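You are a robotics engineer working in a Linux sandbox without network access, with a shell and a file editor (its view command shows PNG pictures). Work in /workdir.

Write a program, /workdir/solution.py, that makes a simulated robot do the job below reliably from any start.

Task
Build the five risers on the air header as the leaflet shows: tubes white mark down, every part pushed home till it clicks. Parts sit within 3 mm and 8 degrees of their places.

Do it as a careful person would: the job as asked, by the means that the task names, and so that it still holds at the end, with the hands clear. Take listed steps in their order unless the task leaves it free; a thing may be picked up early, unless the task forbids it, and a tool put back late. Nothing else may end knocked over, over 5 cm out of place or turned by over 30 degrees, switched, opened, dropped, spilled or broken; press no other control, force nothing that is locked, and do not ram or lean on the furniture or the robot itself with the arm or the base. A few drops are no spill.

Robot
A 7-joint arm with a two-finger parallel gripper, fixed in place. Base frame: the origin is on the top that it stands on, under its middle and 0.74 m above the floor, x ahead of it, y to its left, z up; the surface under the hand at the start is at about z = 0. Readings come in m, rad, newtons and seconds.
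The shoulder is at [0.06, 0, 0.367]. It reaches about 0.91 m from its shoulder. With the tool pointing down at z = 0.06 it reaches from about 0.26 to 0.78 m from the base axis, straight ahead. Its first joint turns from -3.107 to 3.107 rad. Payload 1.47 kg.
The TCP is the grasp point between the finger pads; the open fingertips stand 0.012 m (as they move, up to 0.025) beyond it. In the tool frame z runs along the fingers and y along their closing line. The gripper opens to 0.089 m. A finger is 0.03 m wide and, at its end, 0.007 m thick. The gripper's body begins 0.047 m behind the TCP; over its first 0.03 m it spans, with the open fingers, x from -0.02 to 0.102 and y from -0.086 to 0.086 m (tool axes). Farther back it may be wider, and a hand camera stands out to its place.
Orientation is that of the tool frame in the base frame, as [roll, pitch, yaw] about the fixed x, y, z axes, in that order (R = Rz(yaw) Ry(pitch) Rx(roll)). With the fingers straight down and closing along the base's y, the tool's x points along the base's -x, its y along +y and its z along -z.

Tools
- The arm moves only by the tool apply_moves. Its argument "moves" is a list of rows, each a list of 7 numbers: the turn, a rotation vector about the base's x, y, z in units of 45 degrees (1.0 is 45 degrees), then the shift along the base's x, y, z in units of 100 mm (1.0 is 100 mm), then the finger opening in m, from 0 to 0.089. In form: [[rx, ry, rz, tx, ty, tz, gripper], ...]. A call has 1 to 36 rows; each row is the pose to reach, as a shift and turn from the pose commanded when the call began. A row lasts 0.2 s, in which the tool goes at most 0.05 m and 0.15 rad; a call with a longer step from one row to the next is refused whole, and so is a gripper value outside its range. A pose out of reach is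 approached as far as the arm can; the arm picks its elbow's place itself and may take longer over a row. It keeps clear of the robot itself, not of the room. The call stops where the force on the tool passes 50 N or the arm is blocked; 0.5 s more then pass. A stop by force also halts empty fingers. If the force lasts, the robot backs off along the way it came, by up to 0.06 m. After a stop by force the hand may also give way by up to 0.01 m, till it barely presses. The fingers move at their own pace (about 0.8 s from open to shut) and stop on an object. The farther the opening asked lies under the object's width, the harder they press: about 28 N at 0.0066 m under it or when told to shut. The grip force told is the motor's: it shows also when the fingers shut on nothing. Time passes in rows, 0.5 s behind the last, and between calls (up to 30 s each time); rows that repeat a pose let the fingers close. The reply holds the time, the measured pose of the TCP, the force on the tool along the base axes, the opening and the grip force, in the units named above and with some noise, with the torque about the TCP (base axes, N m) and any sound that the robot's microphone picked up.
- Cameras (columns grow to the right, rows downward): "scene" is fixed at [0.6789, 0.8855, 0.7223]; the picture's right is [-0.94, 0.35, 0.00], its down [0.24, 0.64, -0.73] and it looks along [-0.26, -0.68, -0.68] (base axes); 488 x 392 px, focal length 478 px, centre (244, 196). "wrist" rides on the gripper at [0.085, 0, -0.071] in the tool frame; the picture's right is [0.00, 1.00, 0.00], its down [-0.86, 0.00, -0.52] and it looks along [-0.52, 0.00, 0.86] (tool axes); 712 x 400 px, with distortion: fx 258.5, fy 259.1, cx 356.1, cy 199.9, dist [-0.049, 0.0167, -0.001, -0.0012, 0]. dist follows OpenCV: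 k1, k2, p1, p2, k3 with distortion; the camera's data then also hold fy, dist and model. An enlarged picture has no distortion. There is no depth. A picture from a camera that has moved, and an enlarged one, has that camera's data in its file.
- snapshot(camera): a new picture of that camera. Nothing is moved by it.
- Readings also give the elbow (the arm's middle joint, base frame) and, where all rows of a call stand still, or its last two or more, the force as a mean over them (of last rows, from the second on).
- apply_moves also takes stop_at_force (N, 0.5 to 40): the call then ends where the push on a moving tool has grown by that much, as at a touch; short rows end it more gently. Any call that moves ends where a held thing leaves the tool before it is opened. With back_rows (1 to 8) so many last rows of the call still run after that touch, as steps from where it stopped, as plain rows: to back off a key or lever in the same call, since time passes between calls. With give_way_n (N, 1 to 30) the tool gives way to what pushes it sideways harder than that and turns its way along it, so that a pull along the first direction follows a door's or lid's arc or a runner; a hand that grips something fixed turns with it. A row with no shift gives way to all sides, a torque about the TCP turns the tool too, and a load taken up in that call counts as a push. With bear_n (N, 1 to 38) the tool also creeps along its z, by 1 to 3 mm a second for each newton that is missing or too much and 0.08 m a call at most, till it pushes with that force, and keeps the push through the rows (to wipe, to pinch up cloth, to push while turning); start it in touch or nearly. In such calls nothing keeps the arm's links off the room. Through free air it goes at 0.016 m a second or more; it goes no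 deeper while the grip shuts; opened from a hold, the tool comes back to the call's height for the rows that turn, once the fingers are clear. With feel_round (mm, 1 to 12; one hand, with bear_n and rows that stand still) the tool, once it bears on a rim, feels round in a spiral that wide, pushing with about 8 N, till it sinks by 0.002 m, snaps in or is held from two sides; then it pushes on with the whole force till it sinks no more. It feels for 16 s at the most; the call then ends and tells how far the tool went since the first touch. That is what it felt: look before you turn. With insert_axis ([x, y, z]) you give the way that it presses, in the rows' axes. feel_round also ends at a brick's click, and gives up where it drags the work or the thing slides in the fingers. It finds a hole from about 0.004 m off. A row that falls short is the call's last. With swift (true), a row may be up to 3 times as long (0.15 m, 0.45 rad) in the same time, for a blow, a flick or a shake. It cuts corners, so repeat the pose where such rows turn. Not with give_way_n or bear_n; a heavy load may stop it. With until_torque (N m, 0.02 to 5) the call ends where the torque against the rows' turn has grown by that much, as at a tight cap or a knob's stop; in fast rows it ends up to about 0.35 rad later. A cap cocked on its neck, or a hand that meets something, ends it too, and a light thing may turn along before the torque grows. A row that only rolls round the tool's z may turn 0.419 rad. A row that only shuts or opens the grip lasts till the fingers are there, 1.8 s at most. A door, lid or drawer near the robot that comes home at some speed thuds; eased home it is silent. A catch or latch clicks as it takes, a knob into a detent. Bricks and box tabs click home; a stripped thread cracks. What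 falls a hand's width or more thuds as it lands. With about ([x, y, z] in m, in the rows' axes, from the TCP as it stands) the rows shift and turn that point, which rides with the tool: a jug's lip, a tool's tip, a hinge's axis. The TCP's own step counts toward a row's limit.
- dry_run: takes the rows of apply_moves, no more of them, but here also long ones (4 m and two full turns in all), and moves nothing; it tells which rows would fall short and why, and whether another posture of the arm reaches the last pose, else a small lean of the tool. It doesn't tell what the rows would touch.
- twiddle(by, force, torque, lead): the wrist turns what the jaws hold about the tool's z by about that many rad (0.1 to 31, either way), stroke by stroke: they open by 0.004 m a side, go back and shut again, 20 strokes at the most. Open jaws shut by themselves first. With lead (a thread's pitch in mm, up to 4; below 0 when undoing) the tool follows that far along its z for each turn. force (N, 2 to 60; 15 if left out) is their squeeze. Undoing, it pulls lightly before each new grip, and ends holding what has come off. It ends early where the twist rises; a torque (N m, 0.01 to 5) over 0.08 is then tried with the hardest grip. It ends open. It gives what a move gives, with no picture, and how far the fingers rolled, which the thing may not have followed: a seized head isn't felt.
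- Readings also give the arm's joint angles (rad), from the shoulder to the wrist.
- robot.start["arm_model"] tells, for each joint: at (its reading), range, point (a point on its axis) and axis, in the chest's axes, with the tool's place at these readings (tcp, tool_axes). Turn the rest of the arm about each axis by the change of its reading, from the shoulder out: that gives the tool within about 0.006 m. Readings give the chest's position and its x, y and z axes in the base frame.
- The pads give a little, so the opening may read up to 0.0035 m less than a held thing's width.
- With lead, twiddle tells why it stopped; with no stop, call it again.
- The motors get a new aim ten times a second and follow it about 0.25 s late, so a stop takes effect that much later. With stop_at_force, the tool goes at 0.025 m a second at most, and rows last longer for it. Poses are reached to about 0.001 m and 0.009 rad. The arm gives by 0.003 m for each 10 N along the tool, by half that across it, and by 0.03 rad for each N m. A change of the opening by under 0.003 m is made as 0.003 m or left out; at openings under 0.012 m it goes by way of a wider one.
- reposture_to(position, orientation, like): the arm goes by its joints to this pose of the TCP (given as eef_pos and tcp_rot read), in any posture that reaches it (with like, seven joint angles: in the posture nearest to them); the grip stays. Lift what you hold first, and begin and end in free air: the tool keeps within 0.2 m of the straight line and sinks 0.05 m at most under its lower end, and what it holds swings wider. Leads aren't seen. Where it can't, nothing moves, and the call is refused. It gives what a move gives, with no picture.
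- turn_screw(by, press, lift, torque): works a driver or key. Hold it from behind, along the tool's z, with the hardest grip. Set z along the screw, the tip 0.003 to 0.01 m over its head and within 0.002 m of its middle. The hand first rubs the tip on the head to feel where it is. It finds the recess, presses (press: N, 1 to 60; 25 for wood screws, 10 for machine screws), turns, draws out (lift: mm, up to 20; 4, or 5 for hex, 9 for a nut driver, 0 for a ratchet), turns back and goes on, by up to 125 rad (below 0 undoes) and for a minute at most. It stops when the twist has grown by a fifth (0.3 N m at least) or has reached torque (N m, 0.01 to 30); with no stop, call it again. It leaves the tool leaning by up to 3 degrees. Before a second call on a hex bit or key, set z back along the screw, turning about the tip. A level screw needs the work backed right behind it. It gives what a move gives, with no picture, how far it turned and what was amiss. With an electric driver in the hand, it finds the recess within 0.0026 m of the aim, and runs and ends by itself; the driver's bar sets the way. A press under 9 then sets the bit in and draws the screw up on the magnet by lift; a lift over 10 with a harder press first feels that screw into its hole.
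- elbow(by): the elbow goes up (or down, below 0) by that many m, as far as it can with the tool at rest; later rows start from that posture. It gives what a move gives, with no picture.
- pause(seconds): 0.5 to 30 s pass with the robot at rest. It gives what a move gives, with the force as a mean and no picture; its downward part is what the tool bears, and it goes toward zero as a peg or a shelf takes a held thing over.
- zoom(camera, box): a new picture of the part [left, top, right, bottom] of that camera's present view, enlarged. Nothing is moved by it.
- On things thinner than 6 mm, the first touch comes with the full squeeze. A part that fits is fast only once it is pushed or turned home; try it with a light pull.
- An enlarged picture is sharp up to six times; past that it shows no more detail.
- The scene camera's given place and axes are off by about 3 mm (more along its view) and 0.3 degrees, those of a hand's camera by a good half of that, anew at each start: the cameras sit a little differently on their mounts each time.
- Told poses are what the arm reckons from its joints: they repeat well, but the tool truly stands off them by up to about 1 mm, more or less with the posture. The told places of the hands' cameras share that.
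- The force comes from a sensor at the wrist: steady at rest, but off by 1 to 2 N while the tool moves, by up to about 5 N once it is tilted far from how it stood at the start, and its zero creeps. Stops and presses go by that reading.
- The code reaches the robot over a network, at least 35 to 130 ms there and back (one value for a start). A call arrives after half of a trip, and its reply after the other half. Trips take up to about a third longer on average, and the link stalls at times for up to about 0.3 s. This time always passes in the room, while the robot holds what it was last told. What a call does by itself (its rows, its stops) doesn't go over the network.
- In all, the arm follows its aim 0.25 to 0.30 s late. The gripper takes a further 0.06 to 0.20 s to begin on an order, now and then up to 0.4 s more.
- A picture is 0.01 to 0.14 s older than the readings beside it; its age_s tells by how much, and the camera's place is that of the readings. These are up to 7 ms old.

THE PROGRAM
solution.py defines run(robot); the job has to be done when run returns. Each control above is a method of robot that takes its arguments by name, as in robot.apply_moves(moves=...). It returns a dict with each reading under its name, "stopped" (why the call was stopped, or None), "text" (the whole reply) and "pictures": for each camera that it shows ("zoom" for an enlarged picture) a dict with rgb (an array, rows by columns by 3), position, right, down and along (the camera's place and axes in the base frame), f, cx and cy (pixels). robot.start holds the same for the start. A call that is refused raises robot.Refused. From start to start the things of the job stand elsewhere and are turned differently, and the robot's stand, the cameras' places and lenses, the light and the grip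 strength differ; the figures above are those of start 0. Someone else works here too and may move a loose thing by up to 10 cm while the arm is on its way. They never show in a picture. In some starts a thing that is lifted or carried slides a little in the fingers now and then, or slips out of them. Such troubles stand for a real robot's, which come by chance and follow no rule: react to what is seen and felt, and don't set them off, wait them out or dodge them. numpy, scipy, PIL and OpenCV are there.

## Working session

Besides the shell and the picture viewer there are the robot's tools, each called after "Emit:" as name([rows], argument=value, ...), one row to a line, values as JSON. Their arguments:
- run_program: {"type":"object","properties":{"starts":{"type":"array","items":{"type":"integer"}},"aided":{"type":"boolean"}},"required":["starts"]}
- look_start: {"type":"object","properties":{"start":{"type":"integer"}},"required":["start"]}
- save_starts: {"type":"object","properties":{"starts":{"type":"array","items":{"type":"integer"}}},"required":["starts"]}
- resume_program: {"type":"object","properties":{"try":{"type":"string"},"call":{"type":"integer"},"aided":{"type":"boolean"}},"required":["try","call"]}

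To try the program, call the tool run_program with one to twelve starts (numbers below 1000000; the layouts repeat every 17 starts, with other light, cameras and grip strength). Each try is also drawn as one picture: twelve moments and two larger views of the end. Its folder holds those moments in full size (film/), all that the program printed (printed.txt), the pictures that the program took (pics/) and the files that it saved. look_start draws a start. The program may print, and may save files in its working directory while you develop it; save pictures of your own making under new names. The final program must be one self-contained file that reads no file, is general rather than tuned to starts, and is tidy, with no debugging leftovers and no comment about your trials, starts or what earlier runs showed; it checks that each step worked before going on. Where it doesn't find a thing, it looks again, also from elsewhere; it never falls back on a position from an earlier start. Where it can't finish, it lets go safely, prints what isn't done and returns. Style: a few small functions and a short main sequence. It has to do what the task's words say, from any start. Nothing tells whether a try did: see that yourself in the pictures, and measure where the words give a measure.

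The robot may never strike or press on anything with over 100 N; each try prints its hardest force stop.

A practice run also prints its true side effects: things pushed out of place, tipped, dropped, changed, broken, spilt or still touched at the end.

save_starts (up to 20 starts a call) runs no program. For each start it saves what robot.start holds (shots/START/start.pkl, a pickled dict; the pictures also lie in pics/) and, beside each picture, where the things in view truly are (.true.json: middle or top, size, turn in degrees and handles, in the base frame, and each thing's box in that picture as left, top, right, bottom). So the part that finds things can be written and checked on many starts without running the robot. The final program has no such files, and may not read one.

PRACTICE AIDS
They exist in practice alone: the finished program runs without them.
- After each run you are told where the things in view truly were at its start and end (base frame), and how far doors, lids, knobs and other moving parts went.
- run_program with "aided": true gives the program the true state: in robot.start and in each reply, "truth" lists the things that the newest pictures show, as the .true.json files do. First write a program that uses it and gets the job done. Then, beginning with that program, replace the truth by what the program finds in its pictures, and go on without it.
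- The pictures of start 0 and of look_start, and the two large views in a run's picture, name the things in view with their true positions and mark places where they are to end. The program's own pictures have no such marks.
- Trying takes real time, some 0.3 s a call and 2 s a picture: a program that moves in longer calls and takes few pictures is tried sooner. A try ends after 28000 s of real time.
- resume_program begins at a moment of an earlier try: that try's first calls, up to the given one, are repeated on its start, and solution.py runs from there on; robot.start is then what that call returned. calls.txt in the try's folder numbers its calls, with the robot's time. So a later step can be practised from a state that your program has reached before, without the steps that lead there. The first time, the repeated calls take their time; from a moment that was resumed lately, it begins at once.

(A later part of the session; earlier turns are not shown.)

```bash
cd /workdir && cat src/58_find.py src/60_plan.py
```

```text
# ---------------------------------------------------------------- finding loose parts

TELLING = np.array([0, 2.5, 2.5, 2.5, 1.3, 1, 1, 1, 1, 0])
GAINS = TELLING[:, None] * (2 * MATCHES - 1) * (np.arange(8) != UNSEEN)


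def evidence(views, kind, poses, fineness):
    """For each pose, the weighted area (mm2) in which the views agree with the part's body, and the most that could."""
    rods, radius = kind.body, kind.radius
    lengthwise, crosswise = (np.linspace(-1, 1, 2 * int(n * fineness) + 1)[1::2] for n in (24, radius / 0.0016))
    agreed, possible = np.zeros((2, len(poses)))
    for view in views:
        eyes = apply(inv(poses), view.eye[None])
        sight = unit(kind.middle[:3, 3] - eyes)
        side = unit(np.cross(sight, Z) + 1e-6 * X)
        extent = kind.length / 2 * np.hypot(sight[..., :1], sight[..., 1:2]) + radius * np.abs(sight[..., 2:])
        aims = (kind.middle[:3, 3] + np.repeat(lengthwise, len(crosswise))[:, None] * extent * np.cross(side, sight)
                + np.tile(crosswise, len(lengthwise))[:, None] * radius * side)
        colours = cast(rods, (eyes + 0 * aims).reshape(-1, 3), unit(aims - eyes).reshape(-1, 3))[1].reshape(len(poses), -1)
        labels = view.label_at(view.project(apply(poses, aims)), view.unexplained)
        area = 4e6 * radius * extent.ravel()
        agreed += area * GAINS[colours, labels].mean(1)
        possible += area * (TELLING[colours] * (labels != UNSEEN)).mean(1)
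    return agreed, possible


def polish(views, kind, pose, rounds):
    """Shifts and turns a guess on its level at random, and keeps what agrees best with the views."""
    play = (0.003, 0.003, 0, 0, 0, 0.12 if kind.length > 0.03 else 0.3)
    for spread in 0.6 ** np.arange(rounds):
        tried = displaced(kind, pose, np.r_[np.zeros((1, 6)), spread * RANDOM.normal(size=(29, 6)) * play], np.eye(3))
        pose = tried[evidence(views, kind, tried, 0.8)[0].argmax()]
    return pose


def with_handle(views, kind, pose, others=NOTHING):
    """The pose rolled about the part's axis to where its handle is seen."""
    if not len(kind.handle):
        return pose
    rolled, others = pose @ turn(Z, circle(72)), join(others, moved(pose, kind.body))
    found, expected = np.transpose([support(views, moved(option, kind.handle), others) for option in rolled])
    return rolled[np.argmax(found - 0.15 * expected + np.cos(circle(72)))]


def by_mark(views, kind, pose, doubt=0.0):
    """The pose, or the same end for end if the white mark shows better that way, by more than doubt."""
    if kind.mark is None:
        return pose
    outward = np.c_[np.cos(circle(90)), np.sin(circle(90)), np.zeros(90)]
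    heights = np.add.outer(MM * np.array([-0.5, 0, 0.5]), (kind.mark, kind.length - kind.mark))
    points = apply(pose, outward * kind.radius + heights.reshape(6, 1, 1) * Z)
    balance, total = 0, 1e-9
    for view in views:
        pixels, facing = view.project(points), (unit(view.eye - points) * (outward @ pose[:3, :3].T)).sum(-1)
        shown = ((facing > 0.45) & (view.label_at(pixels, view.unexplained) != UNSEEN)).all(0)
        weights = shown * view.focal / np.linalg.norm(view.eye - pose[:3, 3])
        rgb = cv2.remap(view.smooth, pixels.astype(np.float32), None, cv2.INTER_LINEAR)
        whiteness = (rgb.min(-1) / (rgb.max(-1) + 20)) ** 3
        balance, total = balance + (whiteness[1::2] - whiteness[::2]).mean(0) @ weights, total + weights.sum()
    by_mark.ratio = balance / total
    return pose @ kind.end_for_end if balance / total > doubt else pose


def blobs(view, colour, level):
    """Pixels in the middle of unexplained patches of a colour; long patches give several."""
    count, regions, stats, middles = cv2.connectedComponentsWithStats((view.unexplained == colour).astype(np.uint8))
    for i in 1 + np.flatnonzero(stats[1:, 4] > 12):
        per_mm = MM * view.focal / ((view.on_level(middles[i], level) - view.eye) @ view.pose[:3, 2])
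        area, size = stats[i, 4] / per_mm ** 2, stats[i, 2:4].max() / per_mm
        if {PALE: 400, GOLD: 40}.get(colour, 8) < area < 2500:
            yield middles[i]
            if colour != PALE and size > 26:
                pixels = np.argwhere(regions == i)[:, ::-1] - middles[i]
                longest = np.linalg.svd(pixels, full_matrices=False)[2][0]
                spread = (pixels @ longest).std() * longest
                yield from (middles[i] + spread, middles[i] - spread)


def levels(point, bench):
    """The heights of the surfaces on which a thing near a point may rest."""
    spot = apply(inv(bench), point[None]) * (1, 1, 0)
    if distances(WORKTOP, spot)[0, 0] > 0 or distances(ROOM, spot + 0.01 * Z).min() < 0:
        return []
    inside = (BOARDS['half'] - np.abs(spot - BOARDS['pose'][:, :3, 3]))[:, :2].min(1)
    return bench[2, 3] + np.r_[[0] * bool(inside.max() < 0.03), 2 * BOARDS['half'][inside > -0.03, 2]]


def guesses(view, kinds, pixel, colour, level):
    """The few resting parts that best explain a patch of a colour at a pixel."""
    options = []
    for kind, height in [(kind, height) for kind in kinds for c, height in kind.beacons if c == colour]:
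        for poses in kind.resting(circle(20)):
            beacons = (poses @ shift(height * MM * Z))[:, :3, 3]
            poses = shift(view.on_level(pixel, level + beacons[:, 2:]) - beacons) @ poses
            agreed = evidence([view], kind, poses, 0.7)[0]
            options.append((agreed.max(), Part(kind, poses[agreed.argmax()])))
    return [part for agreed, part in sorted(options, key=lambda option: -option[0])[:3] if agreed > -100]


def candidates(views, kinds, bench):
    """Rough poses of parts that would explain the coloured patches in the views."""
    parts = []
    for view, colour in itertools.product(views, sorted({colour for kind in kinds for colour, _ in kind.beacons})):
        for guess in [guess for pixel in blobs(view, colour, bench[2, 3] + 0.015)
                      for level in levels(view.on_level(pixel, bench[2, 3] + 0.02), bench)
                      for guess in guesses(view, kinds, pixel, colour, level)]:
            near = [other for other in views if other.shows(guess.middle)]
            if not any(guess.kind is part.kind and np.linalg.norm(guess.middle - part.middle) < 0.004
                       and guess.pose[:3, 2] @ part.pose[:3, 2] > 0.95 for part in parts):
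                guess.pose = polish(near, guess.kind, guess.pose, 1)
                if agreement(near, guess)[1] > -0.1:
                    guess.pose = polish(near, guess.kind, guess.pose, 3)
                    parts.append(guess)
    return parts


def agreement(views, part):
    """How much speaks for a part being where it is thought to be: an area per view, and a share up to 1."""
    views = [view for view in views if view.shows(part.middle)]
    agreed, possible = evidence(views, part.kind, part.pose[None], 1.5)
    return agreed[0], agreed[0] / (possible[0] + 60)


def settled(kind, pose, bench):
    """The pose, put level on the table or a board if it nearly is."""
    tilt, middle, reach = np.arccos(np.clip(pose[2, 2], -1, 1)), shift((pose @ kind.middle)[:3, 3]), 0.003
    for steady in (0, kind.lean, np.pi):
        if abs(tilt - steady) < 0.08:
            pose, reach = middle @ turn(unit(np.cross(Z, pose[:3, 2])), steady - tilt) @ inv(middle) @ pose, 0.007
    lowest = apply(pose, hull_points(kind.body))[..., 2].min()
    rise = min([level - lowest for level in levels(middle[:3, 3], bench)], key=abs, default=0)
    return shift(rise * Z) @ pose if abs(rise) < reach else pose


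def refined(views, part, bench):
    """A candidate's pose from its edges; valves are laid out with their x axis up."""
    kind = part.kind
    tip = 0.2 if kind.length > 0.02 else 0.005
    play = (0.005, 0.005, 0.005, tip, tip, 0.2)
    pose = with_handle(views, kind, fit(views, kind, part.pose, play)[0])
    pose = settled(kind, by_mark(views, kind, fit(views, kind, pose, play)[0]), bench)
    pose = fit(views, kind, pose, (0.005, 0.005, 0.0001, 0.002, 0.002, 0.1))[0]
    return pose @ kind.end_for_end if len(kind.handle) and pose[2, 0] < 0 else pose


def detect(views, wanted, bench):
    """Finds as many of the wanted kinds as the views show: the clearest first, and small ones, which look like bits of others, last."""
    wanted, found = list(wanted), []
    parts = candidates(views, list(dict.fromkeys(wanted)), bench)
    while parts:
        rated = [(*agreement(views, part), part) for part in parts if part.kind in wanted]
        rated.sort(key=lambda rating: (rating[2].kind.length < 0.03, -rating[0] * rating[1]))
        parts = [part for area, share, part in rated if share > 0.2 and area > 150]
        if parts:
            part = parts.pop(0)
            near = [view for view in views if view.shows(part.middle)]
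            part.pose = refined(near, part, bench)
            outline, expected = support(near, part.rods, NOTHING)
            part.score = (outline, expected, agreement(near, part)[1])
            if agreement(near, part)[1] > 0.35 and outline > 1.5 + 0.1 * expected:
                found.append(part)
                wanted.remove(part.kind)
                for view in near:
                    view.explain(part.rods, 0.0012)
    return found


# ---------------------------------------------------------------- planning grasps

BACK = shift(-0.06 * Z)
DOWNWARD = turn(X, np.pi)
PITCHES, ROLLS = np.radians(np.arange(0, 181, 15)), 24


def pad_lines(width, pitch):
    """Ways for the pads to cross a rod along z at a pitch, from its +x side.

    Each is a tool pose, the lowest and highest points of the rod that the pads cover, and a cost.
    """
    sin, cos, tip, heights = np.sin(pitch), np.cos(pitch), fingertip(width), np.arange(-0.06, 0.06, 0.0005)
    slant = PAD_HALF_WIDTH * abs(cos)
    for bite in (0.0045, 0.007, slant + 0.010 * sin, max(0.013, 2 * slant * min(1, 1.5 * sin))):
        aside = slant + tip * sin - bite
        across, along = -aside * cos - heights * sin, aside * sin - heights * cos
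        covered = heights[(np.abs(across) < PAD_HALF_WIDTH) & (along < tip) & (along > tip - PAD_LENGTH)]
        yield shift(aside * X) @ turn(Y, pitch) @ DOWNWARD, covered[0], covered[-1], 120 * max(0, 0.010 - bite)


def blindness(grasps):
    """A cost for grasps in which the camera sees the part end on."""
    return (grasps[..., 2, :3] @ unit(Z - X)) ** 4


@functools.cache
def firm_grasps(kind):
    """Groups of grasps square to a round stretch: (shut and open width), tool poses in the part's frame, costs."""
    laps, groups = MM * np.array([7.5, 9, 10.5, 12, 15, 18, 22, 27, 33]), []
    for (low, high, width), pitch in itertools.product(kind.grips, PITCHES):
        options = [(shift(height * Z) @ pose, min(high, height + last) - max(low, height + first), cost)
                   for pose, first, last, cost in pad_lines(width, pitch) for height in np.r_[high - laps - first, low + laps - last]]
        poses, contacts, costs = (np.array(column) for column in zip(*options))
        good = (contacts > 0.007) & (hand_clearance(kind.body, poses, width + 0.001) > 0)
        poses, costs = poses[good], (costs + 100 * np.maximum(0, 0.018 - contacts))[good]
        groups += [((width, width + 0.010), turned, costs + blindness(turned)) for turned in (poses, poses @ HALF_TURN) if good.any()]
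    return groups


def stance_costs(solids, tools, jaws, soft=False):
    """How ill each tool pose suits for gripping or letting go; where the hand has no room it is infinite, or if soft, steep."""
    wrists = (tools @ shift(-WRIST[2] * Z))[..., :3, 3]
    gaps, room = np.full((2,) + tools.shape[:-2], -0.02)
    along = ((wrists - SHOULDER) * tools[..., :3, 2]).sum(-1)
    stretch = np.hypot(along, np.linalg.norm(np.cross(wrists - SHOULDER, tools[..., :3, 2]), axis=-1) + WRIST[0])
    near = (wrists[..., 2] > 0.07) & (stretch < FULL_STRETCH + 0.03 * soft)
    gaps[near] = clearance(solids, tools[near], np.r_[finger_balls(jaws[0]), finger_balls(jaws[1])])
    near = gaps > (-0.006 if soft else 0.0012)
    room[near] = clearance(solids, tools[near], palm_balls(jaws[1]))
    outward = (tools[..., :3, 3] - SHOULDER) * (1, 1, 0)
    easy = unit(unit(outward) * np.clip(np.linalg.norm(outward, axis=-1, keepdims=True) / 0.3 - 1.6, -0.3, 1.5) - Z)
    costs = 1 - (tools[..., :3, 2] * easy).sum(-1) + 300 * np.maximum(0, 0.004 - gaps) + 60 * np.maximum(0, 0.02 - room)
    if soft:
        return costs + 3000 * np.maximum(0, [0.0025 - gaps, 0.0065 - room, 0.2 * (stretch + 0.004 - FULL_STRETCH)]).sum(0)
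    return np.where(room > 0.005, costs, np.inf)


def rolls_of(part):
    """Turns about a part's axis in even steps, from the one that brings its x uppermost."""
    return turn(Z, np.arctan2(part.pose[2, 1], part.pose[2, 0]) + circle(ROLLS))


def rough_group(solids, part, jaws, by_ends):
    """Grasps from a random search; they may be shallow or askew, but serve to fetch a part from an awkward place."""
    kind, tip = part.kind, fingertip(jaws[0])
    half = kind.length / 2 if by_ends else 0

    def rated(figures, side):
        roll, skew, pitch, station, across, offset, bite = np.moveaxis(figures, -1, 0)
        grasps = (kind.middle @ turn(Z, roll) @ shift(station[..., None] * Z) @ turn(X, skew + side) @ turn(Y, np.pi / 2 + pitch)
                  @ DOWNWARD @ shift(np.stack([across, offset, bite + 0.014 - tip], -1)))
        depth = np.minimum(PAD_HALF_WIDTH - np.abs(across), bite + 0.014 - max(half, kind.radius) * np.abs(grasps[..., 2, 2] * np.sin(skew)))
        squeeze = np.maximum(0, 0.003 - hand_clearance(kind.body, grasps, jaws[1]))
        return grasps, (2 + 3 * np.abs(np.sin(2 * skew)) + 40 * np.abs(station) + 120 * np.maximum(0, 0.010 - depth)
                        + 3000 * np.maximum(0, 0.004 - depth) + 1500 * squeeze + blindness(grasps))

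    def total(figures, side):
        grasps, costs = rated(figures, side)
        return costs + stance_costs(solids, part.pose @ rolls_of(part)[0] @ grasps, jaws, soft=True)

    bounds = np.array([np.pi, 0.5, np.pi / 2, (kind.length / 2 - 0.005) * (not by_ends), 0.0115, 0.003, 0.010])
    figures, sides = bounds * RANDOM.uniform(-1, 1, (3000, 7)), np.pi * (RANDOM.integers(2, size=3000) + by_ends / 2)
    best = np.argsort(total(figures, sides))[:12]
    figures, sides = figures[best], sides[best]
    for spread in 0.85 ** np.arange(14):
        steps = spread * RANDOM.normal(size=(30, 12, 7)) * (0.15, 0.15, 0.2, 0.006, 0.004, 0.001, 0.003)
        tried = np.r_[figures[None], np.clip(figures + steps, -bounds, bounds)]
        figures = tried[total(tried, sides).argmin(0), np.arange(12)]
    figures[:, 0] -= np.round(figures[:, 0] * ROLLS / 2 / np.pi) * 2 * np.pi / ROLLS
    grasps, costs = rated(figures, sides)
    return jaws, grasps[costs < 8], costs[costs < 8]


def rough_grasps(solids, part):
    """Groups of grasps on the flanks and on the ends of a part."""
    solids, kind = join(solids, moved(part.pose, part.kind.handle)), part.kind
    return [rough_group(solids, part, (shut, min(FULL_OPENING, shut + spare)), by_ends)
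            for by_ends, shut in enumerate((2 * kind.radius, kind.length)) for spare in (0.007, 0.011)]


def lifted(tool, pose):
    """The tool's pose once the part at a pose is clear: straight up if it stands, else also back along the fingers."""
    return shift(0.05 * Z) @ tool if abs(pose[2, 2]) > 0.9 else shift(0.025 * Z) @ tool @ BACK


def has_room(solids, tool, other, opening):
    """Whether the hand can shift from one pose to another."""
    return hand_clearance(solids, shift(np.linspace(0, 1, 7)[:, None] * (other - tool)[:3, 3]) @ tool, opening).min() > 0.001


def best_stance(solids, poses, grasp, costs, jaws, now):
    """Cost, index and postures (backed off, there, lifted) for the part's pose that suits the arm best; or None."""
    found = []
    for i in np.argsort(costs):
        if len(found) == 3 or not np.isfinite(costs[i]):
            break
        tool = poses[i] @ grasp
        path = [tool @ BACK, tool, lifted(tool, poses[i])]
        way = reach(solids, path, now)
        if way and has_room(solids, tool, path[0], jaws[1]) and has_room(solids, tool, path[2], jaws[0]):
            found.append((costs[i] + way[1], i, way[0]))
    return min(found, key=lambda stance: stance[0], default=None)


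Plan = collections.namedtuple('Plan', 'cost part jaws grasp pick_q place place_q')


def plan_move(solids, part, groups, goals, now):
    """The best Plan to bring a part to one of the goals, which are its poses as held from its +x side; or None."""
    rolls, around = rolls_of(part), join(solids, moved(part.pose, part.kind.handle))
    options, plans = [], []
    for jaws, grasps, costs in groups:
        picks = stance_costs(around, part.pose @ rolls @ grasps[:, None], jaws)
        some = np.flatnonzero(np.isfinite(picks).any(1))
        some = some[np.argsort(costs[some] + picks[some].min(1))[:20]]
        places = stance_costs(solids, goals @ grasps[some, None], jaws)
        totals = costs[some] + picks[some].min(1) + places.min(1)
        options += [(totals[i], costs[some[i]], jaws, grasps[some[i]], picks[some[i]], places[i]) for i in np.argsort(totals)[:3]]
    for total, cost, jaws, grasp, picks, places in sorted(options, key=lambda option: option[0]):
        if len(plans) == 8 or not np.isfinite(total):
            break
        pick = best_stance(around, part.pose @ rolls, grasp, picks, jaws, now)
        place = pick and best_stance(solids, goals, grasp, places, jaws, pick[2][2])
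        if place:
            plans.append(Plan(cost + pick[0] + place[0], part, jaws, rolls[pick[1]] @ grasp, pick[2][0],
                              goals[place[1]] @ grasp, place[2][2]))
    return min(plans, key=lambda plan: plan.cost, default=None)


def plan_twist(solids, part, angle, now):
    """A Plan to take a seated part from above, with its handle in view, and turn it about its axis; or None."""
    width, plans = 2 * part.kind.radius, []
    for grasp in turn(Z, circle(12)) @ shift((part.kind.length - 0.011 + fingertip(width)) * Z) @ DOWNWARD:
        path = part.pose @ turn(Z, np.linspace(0, angle, 9)) @ grasp
        way = reach(solids, [path[0] @ BACK, *path, path[-1] @ BACK], now)
        if way and hand_clearance(solids, path, width + 0.010).min() > 0.003:
            plans.append(Plan(way[1] + grasp[1, 0], part, (width, width + 0.010), grasp, way[0][0], None, None))
    return min(plans, key=lambda plan: plan.cost, default=None)
```

```bash
cd /workdir && cat src/65_shop.py src/70_job.py
```

```text
# ---------------------------------------------------------------- what is known of the workplace

class Shop:
    """Where the bench and the leaflet are, which parts are loose, and which are fast on each riser's port."""

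    def __init__(self, bench, leaflet):
        self.leaflet, self.surveyed, self.astray = moved(inv(bench) @ leaflet, LEAFLET), False, None
        self.anchor(bench)

    def anchor(self, bench):
        self.bench, self.loose = bench, [Part(KINDS[name], bench @ slot, 'racked') for name, slot in RACK]
        self.fast = [[Part(PORT, bench @ port @ shift(-PORT.length * Z), 'fast')] for port in PORTS]

    def parts(self):
        return sum(self.fast, self.loose)

    def solids(self, without=None):
        """All that the robot must keep clear of."""
        unknown = NOTHING if self.surveyed else box(-330, 480, -250, 280, 0, 60)
        fixed = moved(self.bench, join(HEADER, BOARDS, PEGS, TABLE, ROOM, self.leaflet, unknown))
        return join(STAND, fixed, *[moved(part.pose, part.kind.hull) for part in self.parts() if part is not without])

    def scenery(self):
        """The fixed things that may hide a part, or look like one."""
        return join(STAND, moved(self.bench, join(HEADER, ROOM[1:3], self.leaflet[:1])))

    def unfinished(self):
        return [riser for riser in range(len(RISERS)) if self.to_come(riser)]

    def to_come(self, riser):
        return [KINDS[name] for name in RISERS[riser][len(self.fast[riser]) - 1:]]

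    def seat(self, riser):
        """The pose that the riser's next part has when it is home."""
        top = self.fast[riser][-1]
        return top.pose @ shift((top.kind.length - self.to_come(riser)[0].sink) * Z)

    def missing(self):
        """The kinds that are still needed and whose place is not known."""
        needed = collections.Counter(kind for riser in self.unfinished() for kind in self.to_come(riser))
        return list((needed - collections.Counter(part.kind for part in self.loose)).elements())

    def berths(self):
        """The parts that would stand in the rack's empty slots and on the unfinished risers."""
        parts = [Part(KINDS[name], self.bench @ slot, 'racked') for name, slot in RACK]
        for riser in self.unfinished():
            kind, seat = self.to_come(riser)[0], self.seat(riser)
            parts += [Part(kind, SEATED @ seat, 'seated'), Part(kind, shift(kind.sink * Z) @ seat)]
        return [part for part in parts if all(part.distance(other) > 0.02 for other in self.loose)]

    def forget(self, part):
        """The part's place is no longer certain; the next search begins where it was last."""
        self.loose, self.astray = [other for other in self.loose if other is not part], part

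    def fasten(self, riser):
        """The riser's next part has clicked."""
        part = Part(self.to_come(riser)[0], self.seat(riser), 'fast')
        self.loose = [other for other in self.loose if other.kind is not part.kind or other.distance(part) > 0.02]
        self.fast[riser].append(part)

    def lay_bys(self, part, height):
        """Poses for a part lying at a height over two free and handy spots of the table."""
        spots = apply(self.bench, np.mgrid[-0.2:0.44:0.02, -0.15:0.2:0.02, 0:1].reshape(3, -1).T)
        solids = self.solids(part)
        solids = join(solids[solids['pose'][:, 2, 3] > -0.05], moved(self.bench, box(-165, 165, -40, 40, 0, 100)))
        room = np.minimum(distances(solids, spots + 0.01 * Z).min(0), distances(solids, spots + 0.2 * Z).min(0) - 0.08)
        merit = np.minimum(room, 0.08) - 0.3 * np.abs(np.linalg.norm((spots - SHOULDER)[:, :2], axis=1) - 0.5)
        lying = shift(height * Z) @ part.kind.resting(circle(12))[0]
        lying[:, :2, 3] -= (lying @ part.kind.middle)[:, :2, 3]
        best = np.argsort(-merit - 0.01 * RANDOM.random(len(spots)))[:2]
        return (shift(spots[best, None]) @ lying).reshape(-1, 4, 4)


# ---------------------------------------------------------------- looking

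WHOLE = np.array([0.5, 0.5]), 1
VANTAGES = [(0, -0.05), (0, 0.12), (0.33, 0.14), (0.33, -0.12), (0.16, 0),
            (-0.25, -0.1), (-0.3, 0.15), (0.15, -0.2), (0.25, 0.3), (0.5, -0.1), (0.5, 0.2), (-0.5, 0)]
# How far a part may be shifted and turned from where it is thought to be: as a rule, and at worst.
PLAY = {'racked': [(0.001, 0.001, 0.0003, 0.005, 0.005, 0.005)],
        'resting': [(0.002, 0.002, 0.0003, 0.01, 0.01, 0.08), (0.004, 0.004, 0.002, 0.06, 0.06, 0.15)],
        'held': [(0.0015, 0.0003, 0.0015, 0.01, 0.04, 0.01), (0.005, 0.0005, 0.005, 0.03, 0.15, 0.03)],
        'seated': [(0.0008, 0.0008, 0.001, 0.01, 0.01, 0.03)],
        'fast': [(0.001, 0.001, 0.0002, 0.002, 0.002, 0.002)]}


def find_workplace(arm):
    """The bench and the leaflet, roughly; the arm goes elsewhere, high over the table, until they show."""
    for heading in (-0.9, 0, 0.9, None):
        for camera in ('scene', 'wrist'):
            view = arm.picture(camera, *WHOLE)
            bench, bench_score = find_bench(view)
            leaflet, leaflet_score = find_leaflet(view, bench)
            if bench_score > 0.65 and leaflet_score > 0.55:
                return Shop(bench, leaflet)
        if heading is not None:
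            spot = apply(turn(Z, heading), np.array([(0.45, 0, 0.3)]))[0]
            arm.overlook(join(STAND, box(-1500, 1500, -1500, 1500, -200, 280)), spot, 0.25, 0)
    raise Setback('the header and the leaflet are not to be seen')


def measure_bench(arm, shop):
    """Measures the header, and the camera's place on the hand, from close views of the ports."""
    arm.overlook(shop.solids(), shop.bench[:3, 3], 0.33, 0)
    bench, score = find_bench(arm.picture('wrist', *WHOLE))
    if score > 0.6 and np.abs(between(shop.bench, bench)).max() < 0.06:
        shop.anchor(bench)
    ports, shots = [(shop.bench @ port)[:3, 3] for port in PORTS], []
    for _ in range(4):
        arm.overlook(shop.solids(), ports[2], 0.22, 0.4, [tool for tool, _ in shots])
        shots += [(arm.pose, arm.close_up(port, 0.07)) for port in ports]
    bench, camera, weight = calibrate(shots, shop.bench, arm.camera)
    if weight < 100:
        raise Setback('the ports could not be measured')
    arm.camera = camera
    shop.anchor(bench)
    return shop


def in_line(solids, eye, part, reach, margin):
    """The solids near the lines from an eye to a part, drawn out by a factor."""
    aims = apply(part.pose, np.outer((0, 0.5, 1), part.kind.length * Z))
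    return solids[distances(solids, np.linspace(eye, eye + reach * (aims - eye), 60).reshape(-1, 3)).min(1) < margin]


def sighting(arm, shop, views, part):
    """The pose, near a part's, at which views from one place show it best, and how well, up to 1."""
    kind, eye, axes = part.kind, views[0].eye, arm.pose[:3, :3] if part is arm.load else np.eye(3)
    others = join(moved(shop.bench, RACK_TOP), *[other.rods for other in shop.parts() + [arm.load] if other not in (part, None)])
    others, scenery = in_line(others, eye, part, 2, kind.radius + 0.008), shop.scenery()
    for view in views:
        view.explain(in_line(scenery[~scenery['round']], eye, part, 0.85, 0.002), 0)
    best = part.pose, -1
    for play in PLAY[part.state]:
        if best[1] < 0.4:
            found = best_fit(views, kind, part.pose, play, axes, others)
            best = found if found[1] > best[1] + 0.1 else best
    if best[1] < 0.15 or part.state == 'fast':
        return best
    pose = fit(views, kind, with_handle(views, kind, best[0], others), PLAY[part.state][0], axes, others)[0] if len(kind.handle) else best[0]
    return by_mark(views, kind, pose, 0.04), best[1]


def inspect(arm, shop, part):
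    """A part's pose from a close look; None if it is not where it is thought to be."""
    pose, share = sighting(arm, shop, [arm.close_up(part.middle, part.kind.length + 0.04)], part)
    return pose if share > 0.15 else None


def check_on(arm, shop, part):
    """Corrects a loose part's pose from a close look."""
    pose = inspect(arm, shop, part)
    if pose is None:
        shop.forget(part)
        raise Setback(f'the {part.kind.name} is not where it was thought to be')
    part.pose = pose


def look_over(arm, shop, spot):
    """Views of the table round a spot, with all that is known blanked out; parts that are gone are forgotten."""
    try:
        arm.overlook(shop.solids(), spot, 0.33, 0)
    except Setback:
        return []
    views = arm.panorama()
    for part in shop.loose + shop.berths():
        near, known = [view for view in views if view.shows(part.middle)], part in shop.loose
        aslant = unit(views[0].eye - part.middle)[2] < 0.94
        if near and (known or aslant and part.kind in shop.missing()):
            pose, share = sighting(arm, shop, near, part)
            if known and share < 0.08:
                shop.loose.remove(part)
            elif not known and share > 0.35:
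                shop.loose.append(Part(part.kind, pose, part.state))
    for view in views:
        view.explain(join(shop.scenery(), *[part.rods for part in shop.parts()]), 0.0025)
    return views


def search(arm, shop):
    """Looks from one place after another until every part that is needed has been found."""
    spots, views, astray = apply(shop.bench, np.c_[VANTAGES, np.zeros(len(VANTAGES))]), [], shop.astray
    if astray:
        last = astray.middle * (1, 1, 0)
        spots = [last, *sorted(spots, key=lambda spot: np.linalg.norm(spot - last))]
    arm.grip(FULL_OPENING)
    for count, spot in enumerate(spots):
        views += look_over(arm, shop, spot)
        if shop.surveyed or count >= 4:
            found = detect(views, shop.missing(), shop.bench)
            for part in found:
                if astray and len(part.kind.handle) and part.distance(astray) < 0.03 and part.pose[:3, 2] @ astray.pose[:3, 2] < 0:
                    part.pose = part.pose @ part.kind.end_for_end
            shop.loose, shop.surveyed, shop.astray = shop.loose + found, True, None
            if not shop.missing():
                return


# ---------------------------------------------------------------- handling a part

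JOINT_STIFFNESS = np.array([610, 610, 900, 900, 900, 550, 550])


def heading_error(pose, goal):
    """The turn about its axis that gives a part the goal's heading."""
    return np.arctan2(pose[:3, 1] @ goal[:3, 0], pose[:3, 0] @ goal[:3, 0])


def feel_to(arm, pose, force, pace=0.005):
    """Moves to a pose unless something is in the way; returns how far short the tool stays."""
    arm.move(pose, stop_at_force=force, pace=pace)
    return np.linalg.norm(between(arm.pose, pose)[:3])


def stand_off(arm, shop, plan):
    """Brings the open hand before a part and looks at it; returns the tool's pose for gripping it."""
    part, before = plan.part, plan.part.pose
    arm.grip(plan.jaws[1])
    arm.travel(shop.solids(), plan.pick_q, before @ plan.grasp @ BACK)
    check_on(arm, shop, part)
    return part.pose @ turn(Z, heading_error(part.pose, before)) @ plan.grasp


def let_go(arm, shop, plan, state):
    """Opens the hand, backs off, and checks that the part stays."""
    part, arm.load = plan.part, None
    shop.forget(part)
    arm.grip(plan.jaws[1])
    feel_to(arm, arm.pose @ BACK, 10)
    shop.loose, shop.astray, part.state = shop.loose + [part], None, state
    check_on(arm, shop, part)


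def take_hold(arm, shop, plan, tool):
    """Goes in from the stand-off and grips the part."""
    part, (shut, wide), correction = plan.part, plan.jaws, np.abs(between(arm.pose, tool @ BACK))
    around = join(shop.solids(part), moved(part.pose, part.kind.handle))
    if (correction > np.repeat((0.012, 0.25), 3)).any() or hand_clearance(around, tool, wide) < 0:
        raise Setback(f'the {part.kind.name} has to be taken another way')
    if (correction > np.repeat((0.002, 0.03), 3)).any():
        feel_to(arm, tool @ BACK, 5)
    if feel_to(arm, tool, 5) > 0.0025 or not 0.7 * shut < arm.grip(0) < wide - 0.002:
        let_go(arm, shop, plan, part.state)
        raise Setback(f'the {part.kind.name} could not be gripped')
    shop.forget(part)
    centred = shift(tool[:3, 1] * (tool[:3, 1] @ between(tool, arm.pose)[:3]))
    arm.load, part.pose, part.state = part, centred @ part.pose, 'held'


def carry(arm, shop, tool, q):
    """Takes the held part to just above where it is with the tool at a pose."""
    arm.travel(shop.solids(), q, lifted(tool, tool @ inv(arm.pose) @ arm.load.pose))


def lay_down(arm, shop, plan, tool, q, state):
    carry(arm, shop, tool, q)
    feel_to(arm, tool, 4, pace=0.003)
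    let_go(arm, shop, plan, state)


@contextlib.contextmanager
def holding(arm, shop, plan):
    """Picks a part up; it goes back where it was unless it is left elsewhere."""
    state, tool = plan.part.state, stand_off(arm, shop, plan)
    take_hold(arm, shop, plan, tool)
    if feel_to(arm, lifted(tool, plan.part.pose), 15) > 0.005:
        let_go(arm, shop, plan, state)
        raise Setback(f'the {plan.part.kind.name} does not come free')
    q = arm.q
    try:
        yield
    finally:
        if arm.load:
            lay_down(arm, shop, plan, tool, q, state)


def aim(arm, shop, riser):
    """Looks at the held part and at the riser; returns the tool's pose that puts the part nearly home."""
    part, top = arm.load, shop.fast[riser][-1]
    held, below = inspect(arm, shop, part), inspect(arm, shop, top)
    part.pose = part.pose if held is None else held
    aside = np.zeros(3) if below is None else between(top.pose, below)[:3] * (1, 1, 0)
    seat = shift(aside) @ NEARLY_HOME @ shop.seat(riser)
    tool = seat @ turn(Z, -heading_error(part.pose, seat)) @ inv(part.pose) @ arm.pose
    if part.pose[2, 2] < 0.8 or hand_clearance(shop.solids(), shift(0.003 * Z) @ tool, arm.reply['opening']) < 0:
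        raise Setback(f'the {part.kind.name} sits badly in the fingers')
    return tool


def insert(arm, shop, riser):
    """Slides the held part nearly home."""
    part = arm.load
    for _ in range(3):
        tool = aim(arm, shop, riser)
        feel_to(arm, shift((part.kind.sink + 0.002) * Z) @ tool, 5)
        if feel_to(arm, tool, 4, pace=0.002) > 0.003:
            arm.nudge(np.zeros(6), rest=1, bear_n=10, feel_round=4, insert_axis=[0, 0, -1])
        left = between(arm.pose, tool)[:3]
        if np.linalg.norm(left[:2]) < 0.005 and left[2] > -0.003:
            seat = shop.seat(riser)
            part.pose = SEATED @ seat @ turn(Z, -heading_error(part.pose, seat))
            return
        feel_to(arm, shift(0.03 * Z) @ arm.pose, 15)
        feel_to(arm, lifted(tool, part.pose), 10)
    raise Setback(f'the {part.kind.name} does not go in')


def face_front(arm, shop, part, seat):
    """Turns a seated valve until its handle faces the front."""
    for _ in range(3):
        plan = plan_twist(shop.solids(part), part, heading_error(part.pose, seat), arm.q)
        if plan is None:
            break
        tool = stand_off(arm, shop, plan)
        if abs(heading_error(part.pose, seat)) > 0.04:
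            take_hold(arm, shop, plan, tool)
            arm.nudge(np.r_[0, 0, 0, heading_error(part.pose, seat) * Z], until_torque=0.6)
            let_go(arm, shop, plan, 'seated')
        if abs(heading_error(part.pose, seat)) < 0.06:
            return
    raise Setback(f'the {part.kind.name} could not be turned to the front')


def bear_down(arm, idle, clicks):
    """From a touch, presses straight down, harder and harder, until a click is heard; then eases off."""
    touch, total = arm.pose, np.zeros(6)
    for push in (13, 21, 28, 34, 39, 43, 44, 44):
        j, force = jacobian(links(arm.q)), np.array(arm.reply.get('mean force', arm.reply['contact_force'])) - idle
        slip = between(arm.pose, touch)
        if arm.clicks > clicks or force[2] > 41 or np.linalg.norm(slip[:3]) > 0.008:
            break
        step = (j / JOINT_STIFFNESS @ j.T)[:, :3] @ (force - push * Z) + 0.5 * slip * (1, 1, 0, 1, 1, 1)
        total += step
        if arm.nudge(step, rest=2, pace=0.003)['stopped']:
            return
    arm.nudge(-total, pace=0.005)


def press(arm, shop, part, seat):
    """Presses a seated part home with the shut fingertips."""
    solids, poses, clicks = shop.solids(part), seat @ turn(Z, circle(24)), arm.clicks
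    on_top = shift((part.kind.length + fingertip(0)) * Z) @ DOWNWARD
    costs = stance_costs(solids, poses @ on_top, (0, 0)) + 0.3 * np.linalg.norm(between(arm.pose, poses @ on_top)[:, 3:], axis=1)
    stance = best_stance(solids, poses, on_top, costs, (0, 0), arm.q)
    if stance is None:
        raise Setback(f'the {part.kind.name} cannot be reached from above')
    arm.grip(0)
    tool = poses[stance[1]] @ on_top
    arm.travel(shop.solids(), stance[2][2], lifted(tool, seat))
    idle = arm.force()
    touched = arm.move(shift(-0.006 * Z) @ tool, stop_at_force=3, pace=0.002)['stopped']
    if touched:
        bear_down(arm, idle, clicks)
    arm.move(lifted(tool, seat))
    if not touched:
        shop.forget(part)
        raise Setback(f'the {part.kind.name} is not on its riser')
    if arm.clicks == clicks:
        either_way = part.kind.mark or len(part.kind.handle)
        part.pose, part.state = part.pose @ part.kind.end_for_end if either_way else part.pose, 'resting'
        raise Setback(f'the {part.kind.name} does not click this way round')


# ---------------------------------------------------------------- the job

def move_aside(arm, shop, parts):
    """Lays the first of the parts that can be fetched on a free spot, where it is easy to take."""
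    for part, height in itertools.product(parts, (0.0015, 0.009, 0.017)):
        grasps = firm_grasps(part.kind) + rough_grasps(shop.solids(part), part)
        plan = plan_move(shop.solids(part), part, grasps, shop.lay_bys(part, height), arm.q)
        if plan:
            with holding(arm, shop, plan):
                return lay_down(arm, shop, plan, plan.place, plan.place_q, 'resting')
    raise Setback(f'the {parts[0].kind.name} cannot be reached')


def shut_in(arm, shop):
    """The loose parts that could not be fetched from beside the finished risers."""
    risers = moved(shop.bench, join(*[moved(port, rod(0, 140, 22)) for port in PORTS]))
    return [part for part in shop.loose if part.pose[2, 2] < 0.9 and distances(risers, part.middle[None] + 0.06 * Z).min() < 0.07
            and not plan_move(join(shop.solids(part), risers), part, firm_grasps(part.kind), shop.lay_bys(part, 0.0015), arm.q)]


def fetch(arm, shop, riser):
    """Seats the riser's next part and returns it; or only brings one within easy reach, and returns None."""
    home = Part(shop.to_come(riser)[0], shop.seat(riser))
    parts = sorted((part for part in shop.loose if part.kind is home.kind), key=home.distance)
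    if not parts:
        raise Setback(f'no {home.kind.name} is to be seen')
    if home.distance(parts[0]) < 0.02:
        parts = parts[:1]
        if parts[0].state == 'seated' and parts[0].pose[2, 2] > 0.9:
            return parts[0]
    for part in parts:
        plan = plan_move(shop.solids(part), part, firm_grasps(part.kind), NEARLY_HOME @ home.pose @ turn(Z, circle(24)), arm.q)
        if plan:
            with holding(arm, shop, plan):
                carry(arm, shop, plan.place, plan.place_q)
                insert(arm, shop, riser)
                let_go(arm, shop, plan, 'seated')
            return part
    neighbours = [other for other in shop.loose if other not in parts and other.distance(parts[0]) < 0.07]
    return move_aside(arm, shop, parts + neighbours)


def add_part(arm, shop, riser):
    """Makes the next part of a riser fast, or takes a step towards that."""
    clicks, seat = arm.clicks, shop.seat(riser)
    try:
        part = fetch(arm, shop, riser)
        if part and arm.clicks == clicks and len(part.kind.handle):
            face_front(arm, shop, part, seat)
        if part and arm.clicks == clicks:
            press(arm, shop, part, seat)
    finally:
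        if arm.clicks > clicks:
            shop.fasten(riser)


def set_down(arm):
    """Lowers whatever is in the hand until it touches, and lets it go."""
    arm.load = None
    for _ in range(4):
        if feel_to(arm, shift(-0.15 * Z) @ arm.pose, 4) > 0.005:
            break
    arm.grip(arm.reply['opening'] + 0.010)
    feel_to(arm, arm.pose @ BACK, 10)


def attempt(step, arm, *arguments):
    """Runs a step and returns its result; after a setback, says so, frees the hand and returns None."""
    try:
        return step(arm, *arguments)
    except (Setback, arm.robot.Refused) as setback:
        print('setback:', setback)
    if arm.load:
        attempt(set_down, arm)


def survey(arm):
    """Finds the bench and the parts, and makes room along the header."""
    shop = measure_bench(arm, find_workplace(arm))
    search(arm, shop)
    for _ in range(6):
        parts = shut_in(arm, shop)
        if not parts:
            break
        attempt(move_aside, arm, shop, parts)
        if shop.astray:
            attempt(search, arm, shop)
    return shop


def build(arm, shop):
    """Works upward, always on the riser whose next part ends lowest, so that the hand has room."""
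    tries = collections.Counter()

    def turn_of(riser):
        return shop.seat(riser)[2, 3] + shop.to_come(riser)[0].length + 0.05 * max(0, tries[riser, len(shop.fast[riser])] - 4)

    while waiting := [riser for riser in shop.unfinished() if tries[riser, len(shop.fast[riser])] < 12]:
        riser = min(waiting, key=turn_of)
        kind = shop.to_come(riser)[0]
        if shop.missing() and (shop.astray or all(part.kind is not kind for part in shop.loose)):
            attempt(search, arm, shop)
        tries[riser, len(shop.fast[riser])] += 1 if any(part.kind is kind for part in shop.loose) else 5
        attempt(add_part, arm, shop, riser)


def stand_clear(arm, shop):
    arm.overlook(shop.solids(), shop.bench[:3, 3] + 0.2 * Z, 0.22, 0)


def run(robot):
    arm = Arm(robot)
    shop = attempt(survey, arm) or attempt(survey, arm)
    if shop is None:
        print('not done: nothing was built')
        return
    build(arm, shop)
    attempt(stand_clear, arm, shop)
    for riser in shop.unfinished():
        print(f'not done on port {riser + 1}:', ', '.join(kind.name for kind in shop.to_come(riser)))
```

```bash
cd /workdir && cat dev/hook.py tmp/sum.py tmp/ins.py tmp/lib.py; ls runs | tail -20; df -h /workdir | tail -1
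```

```text
# ---- dev hooks
import signal, time, pickle, traceback
signal.alarm(4500)
np.set_printoptions(precision=3, suppress=True, linewidth=220)
T0 = time.time(); CALLS = [0]; ARM = [None]
def log(*a): print('%4.0f %3d' % (time.time() - T0, CALLS[0]), *a, file=open('log.txt', 'a'))
print_ = print
def mm(v): return str((np.asarray(v) * 1000).round(1))
def tw(v): return mm(v[:3]) + str(np.degrees(v[3:]).round(1))
_init = View.__init__
def init(self, picture, pose): _init(self, picture, pose); self.raw = picture
View.__init__ = init
_picture = Arm.picture
SHOTS = [0]; TAG = ['']; LASTV = [None]
def picture(self, camera, middle, zoom):
    v = _picture(self, camera, middle, zoom); CALLS[0] += 1
    p = dict(v.raw); p['png'] = cv2.imencode('.png', p.pop('rgb'))[1]
    v.number = SHOTS[0]; LASTV[0] = v
    pickle.dump(dict(p, tool=self.pose, q=self.q, view=v.pose, tag=TAG[0], opening=self.reply['opening']), open('v%03d.pkl' % SHOTS[0], 'wb')); SHOTS[0] += 1
    return v
Arm.picture = picture
_trace = Arm.trace
def trace(self, corners, pose):
    ok = _trace(self, corners, pose)
    if not ok: log('  TRACE FAILED at', self.q, 'goal', corners[-1], len(corners), self.reply['stopped'])
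    return ok
Arm.trace = trace
_note = Arm.note
KNOWN = ('time', 'eef_pos', 'tcp_rot', 'contact_force', 'torque', 'opening', 'grip_force', 'joint angles', 'elbow', 'chest position', 'chest axes', "joints allow a turn about the tool's z of", 'mean force', 'mean torque')
def note(self, reply):
    CALLS[0] += 1; ARM[0] = self
    extra = [l for l in reply['text'].split('\n') if l.split(':')[0] not in KNOWN and 'stops so' not in l and l.strip()]
    if extra or TAG[0] in ('bear_down', 'insert', 'take_hold', 'let_go', 'lay_down'):
        log('    %s t=%.0f' % (TAG[0], reply['time']), mm(reply['eef_pos']), 'F', reply.get('mean force', reply['contact_force']), 'T', reply['torque'], 'o', reply['opening'], str(extra)[:260] if extra else '')
    PEAK[0] = max(PEAK[0], reply['contact_force'][2])
    return _note(self, reply)
Arm.note = note
def tagged(name, before=None, after=None):
    f = globals()[name]
    def g(*a, **k):
        old = TAG[0]; TAG[0] = name
        try:
            s = before(*a, **k) if before else None
            r = f(*a, **k)
            if after: after(s, r, *a, **k)
            return r
        except Setback as e:
            if name in ('add_part', 'move_aside', 'search', 'survey'): log('SETBACK in', name, e)
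            raise
        except Exception as e:
            if name in ('add_part', 'search', 'survey', 'run'): log('EXC', traceback.format_exc())
            raise
        finally: TAG[0] = old
    globals()[name] = g
def desc(plan):
    g = plan.grasp; T = plan.part.pose @ g
    return '%s at %s b%.0f sk%.0f t%.0f r%.0f cost %.1f jaws %s' % (plan.part.kind.name, mm(plan.part.middle), np.degrees(np.arccos(np.clip(-g[2, 2], -1, 1))) * (1 if g[2, 0] <= 1e-6 else -1), np.degrees(np.arcsin(np.clip(g[2, 1], -1, 1))), np.degrees(np.arccos(np.clip(-T[2, 2], -1, 1))), np.degrees(np.arcsin(T[2, 1])), plan.cost, mm(plan.jaws))
_sighting = sighting
def sighting(arm, shop, views, part):
    pose, share = _sighting(arm, shop, views, part)
    axes = arm.pose[:3, :3] if part is arm.load else np.eye(3)
    d = between(part.pose @ part.kind.middle, pose @ part.kind.middle); v = views[0]
    if TAG[0] != 'search':
        log('  look v%03d' % v.number, part.state, part.kind.name, tw(np.r_[d[:3] @ axes, d[3:] @ axes]), 'share %.2f' % share)
        pickle.dump(dict(name=part.kind.name, old=part.pose, new=pose, share=share, state=part.state, held=part is arm.load, bench=shop.bench, leaflet=shop.leaflet,
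                         others=[(p.kind.name, p.pose) for p in shop.parts() + [arm.load] if p not in (part, None)]), open('i%03d.pkl' % v.number, 'wb'))
    elif (share < 0.12) == (part in shop.loose) and (share < 0.12 or share > 0.27):
        log('  sight v%03d' % v.number, 'known' if part in shop.loose else 'berth', part.state, part.kind.name, mm(part.middle), 'share %.2f' % share)
    return pose, share
_detect = detect
def detect(views, wanted, bench):
    found = _detect(views, wanted, bench)
    if found: log('  found', '; '.join('%s %s t%.0f' % (p.kind.name, (p.middle * 1000).round().astype(int), np.degrees(np.arccos(np.clip(p.pose[2, 2], -1, 1)))) for p in found))
    return found
def save(shop, arm): pickle.dump(dict(bench=shop.bench, leaflet=shop.leaflet, camera=arm.camera, q=arm.q, loose=[(p.kind.name, p.pose, p.state) for p in shop.loose], fast=[[(p.kind.name, p.pose) for p in r] for r in shop.fast]), open('s%03d.pkl' % CALLS[0], 'wb'))
tagged('add_part', lambda arm, shop, riser: (save(shop, arm), log('== P%d' % (riser + 1), shop.to_come(riser)[0].name)))
tagged('stand_off', lambda arm, shop, plan: log('  go for', desc(plan)))
tagged('take_hold', None, lambda s, r, arm, shop, plan, tool: log('  held, opening', arm.reply['opening']))
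tagged('move_aside', lambda arm, shop, parts: (save(shop, arm), log('  move aside', [p.kind.name for p in parts])))
tagged('search', lambda arm, shop: log('search', [k.name for k in shop.missing()] if shop.surveyed else ''), lambda s, r, arm, shop: shop.missing() and log('  still missing', [k.name for k in shop.missing()]))
tagged('measure_bench', None, lambda s, r, arm, shop: log('bench', mm(shop.bench[:3, 3])))
tagged('face_front', lambda arm, shop, part, seat: log('  twist %.0f' % np.degrees(heading_error(part.pose, seat))), lambda s, r, arm, shop, part, seat: log('  twisted to %.1f' % np.degrees(heading_error(part.pose, seat))))
AIM = [None]
tagged('aim', None, lambda s, r, *a: AIM.__setitem__(0, (r, CALLS[0])))
tagged('insert', None, lambda s, r, arm, shop, riser: log('  in', 'direct' if CALLS[0] - AIM[0][1] == 2 else 'FELT', mm(between(AIM[0][0], arm.pose)[:3]), 'F', arm.reply['contact_force']))
PEAK = [0]
tagged('bear_down', lambda arm, idle, clicks: (PEAK.__setitem__(0, 0), arm.pose)[1], lambda s, r, arm, idle, clicks: log('  pressed from z', mm(s[2, 3]), 'peak %.0f' % PEAK[0], 'click' if arm.clicks > clicks else 'NO CLICK'))
_cal = calibrate
def calibrate(*a):
    r = _cal(*a); log('cal weight %.0f' % r[2]); return r
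tagged('build', None, lambda s, r, arm, shop: (save(shop, arm), log('END', [len(shop.to_come(r)) for r in range(5)], 'sim %.0f' % arm.reply['time'])))
for n in ('survey', 'lay_down', 'let_go', 'carry', 'press', 'run', 'set_down'): tagged(n)
import sys,re,glob
for d in sorted(glob.glob('runs/'+sys.argv[1]+'*')):
    L=[l.rstrip() for l in open(d+'/log.txt')]
    print('#####',d); cur=''; shown=False; n=0; felt=0; tf=0; peaks=[]
    for l in L:
        body=l[9:]
        if body.startswith('==') or body.startswith('search'): cur=l; shown=False
        odd=False
        if 'TRACE FAILED' in l: tf+=1; continue
        if 'in FELT' in l:
            felt+=1; v=[float(x) for x in re.search(r'\[(.*?)\]',l).group(1).split()]
            odd=max(abs(v[0]),abs(v[1]))>2
        m=re.search(r'peak (\d+) (.*)',l)
        if m: peaks.append(int(m.group(1))); odd=m.group(2)!='click'
        m=re.search(r'look v\d+ (\w+) .*?\[(.*?)\]\[(.*?)\] share ([\d.-]+)',l)
        if m:
            s=[abs(float(x)) for x in m.group(2).split()]; r=[abs(float(x)) for x in m.group(3).split()]
            odd=float(m.group(4))<.3 or max(s)>3.2 or max(r[:2])>(30 if m.group(1)=='resting' else 8) or r[2]>15
        if body.startswith('    '): odd=bool(re.search('thud|left the tool|force on the tool passed|blocked|50 N|crack',l))
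        if any(k in body for k in ('SETBACK','EXC','END','move aside','sight v','still missing','Error')) or (body.startswith('search [') ) or ('found' in body and n>0): odd=True
        if body.startswith('=='): n+=1
        if odd:
            if not shown and cur!=l: print(cur[:100])
            shown=True; print(l[:210])
    print('felt',felt,'tracefail',tf,'peaks',min(peaks or [0]),max(peaks or [0]))
from lib import *
def inspections(run,nums=None):
    for f in sorted(glob.glob(f'runs/{run}/i*.pkl')):
        n=int(f.split('/i')[-1][:-4])
        if nums and n not in nums: continue
        I=pickle.load(open(f,'rb')); v=load(f'runs/{run}/v{n:03d}.pkl'); yield n,I,v
def tile(n,I,v,size=300,poses=None):
    k=ALL[I['name']]; pose=I['new']
    im=show(v,moved(pose,k.rods),k.length/2+.016,size=size,centre=(I['old']@k.middle)[:3,3]); cv2.putText(im,'%d %s %s %.2f'%(n,k.name[:7],I['state'][:4],I['share']),(2,12),0,.45,(255,255,255),1,cv2.LINE_AA); return im
if __name__=='__main__':
    run=glob.glob('runs/'+sys.argv[1]+'*')[0][5:]; nums=[int(a) for a in sys.argv[2:]]
    ims=[tile(*a,size=300 if nums else 200) for a in inspections(run,nums)]
    mont(ims,'tmp/a.png',min(len(ims),6 if nums else 9))
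import sys,time,glob; sys.path.insert(0,'/workdir/tmp')
from common import *
import common
tbench=common.bench
for _f in sorted(glob.glob('/workdir/src/*.py')): exec(compile(open(_f).read(),_f,'exec'))
def true_bench(i): c,R=tbench(i); return frame(c,R)
def draw(view,solids,img=None,col=(0,255,0),k=1):
    img=np.ascontiguousarray(view.smooth[:,:,::-1].astype(np.uint8)) if img is None else img
    for P in hull_points(solids):
        if ((P-view.eye)@view.pose[:3,2]).min()<.01: continue
        u=(view.project(P)+.5)*k-.5
        if np.abs(u).max()<1e4: cv2.polylines(img,[cv2.convexHull((u*16).astype(np.int32))],True,col,1,cv2.LINE_AA,4)
    return img
PAL=A([(90,130,160),(255,80,0),(0,0,255),(0,200,0),(0,230,255),(0,0,0),(255,255,255),(160,160,160),(200,0,200)],np.uint8)
def load(f,camera=None):
    p=pickle.load(open(f,'rb')); p['rgb']=cv2.imdecode(p['png'],1)
    v=View(p,p['view'] if camera is None else p['tool']@camera); v.tag=p['tag']; v.tool=p['tool']; v.raw=p; v.opening=p['opening']; v.explain(moved(v.tool,hand_shape(v.opening)),0); return v
def views(i,tag,camera=None):
    out=[]
    for f in sorted(glob.glob(f'/workdir/survey/{i}/v*.pkl')):
        if pickle.load(open(f,'rb'))['tag'].startswith(tag): out.append(load(f,camera))
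    return out
def first(i): return pickle.load(open(f'/workdir/survey/{i}/first.pkl','rb'))
def bgr(v): return np.ascontiguousarray(v.smooth[:,:,::-1].astype(np.uint8))

def show(view,rods,half=None,k=None,span=1,size=300,centre=None,others=NOTHING):
    c=rods['pose'][:,:3,3].mean(0) if centre is None else centre; z=(c-view.eye)@view.pose[:3,2]; half=half or .04
    u=view.project(c); k=size/2/(half*view.focal/z)
    M=A([[k,0,size/2-k*u[0]],[0,k,size/2-k*u[1]]]); im=cv2.warpAffine(bgr(view),M,(size,size),flags=cv2.INTER_CUBIC)
    P,W,o,w,tr=edges(view,rods,span*MM,others); w=tr
    for p,ww in zip(view.project(P)@M[:,:2].T+M[:,2],w): cv2.circle(im,tuple((p*16).astype(int)),14,(0,255,0) if ww>.1 else (255,0,255),-1,cv2.LINE_AA,4)
    return im

ALL=dict(KINDS,port=PORT)
class FakeArm:
    def __init__(s,pose): s.pose=pose; s.load=None
031_start6
031_start7
031_start8
031_start9
032_start10
032_start11
032_start12
032_start13
032_start14
032_start15
032_start16
033_start14
034_start16
034_start4
035_start17
035_start20
035_start22
035_start23
035_start26
035_start30
/dev/vda        252G  3.5G   78G   5% /
```

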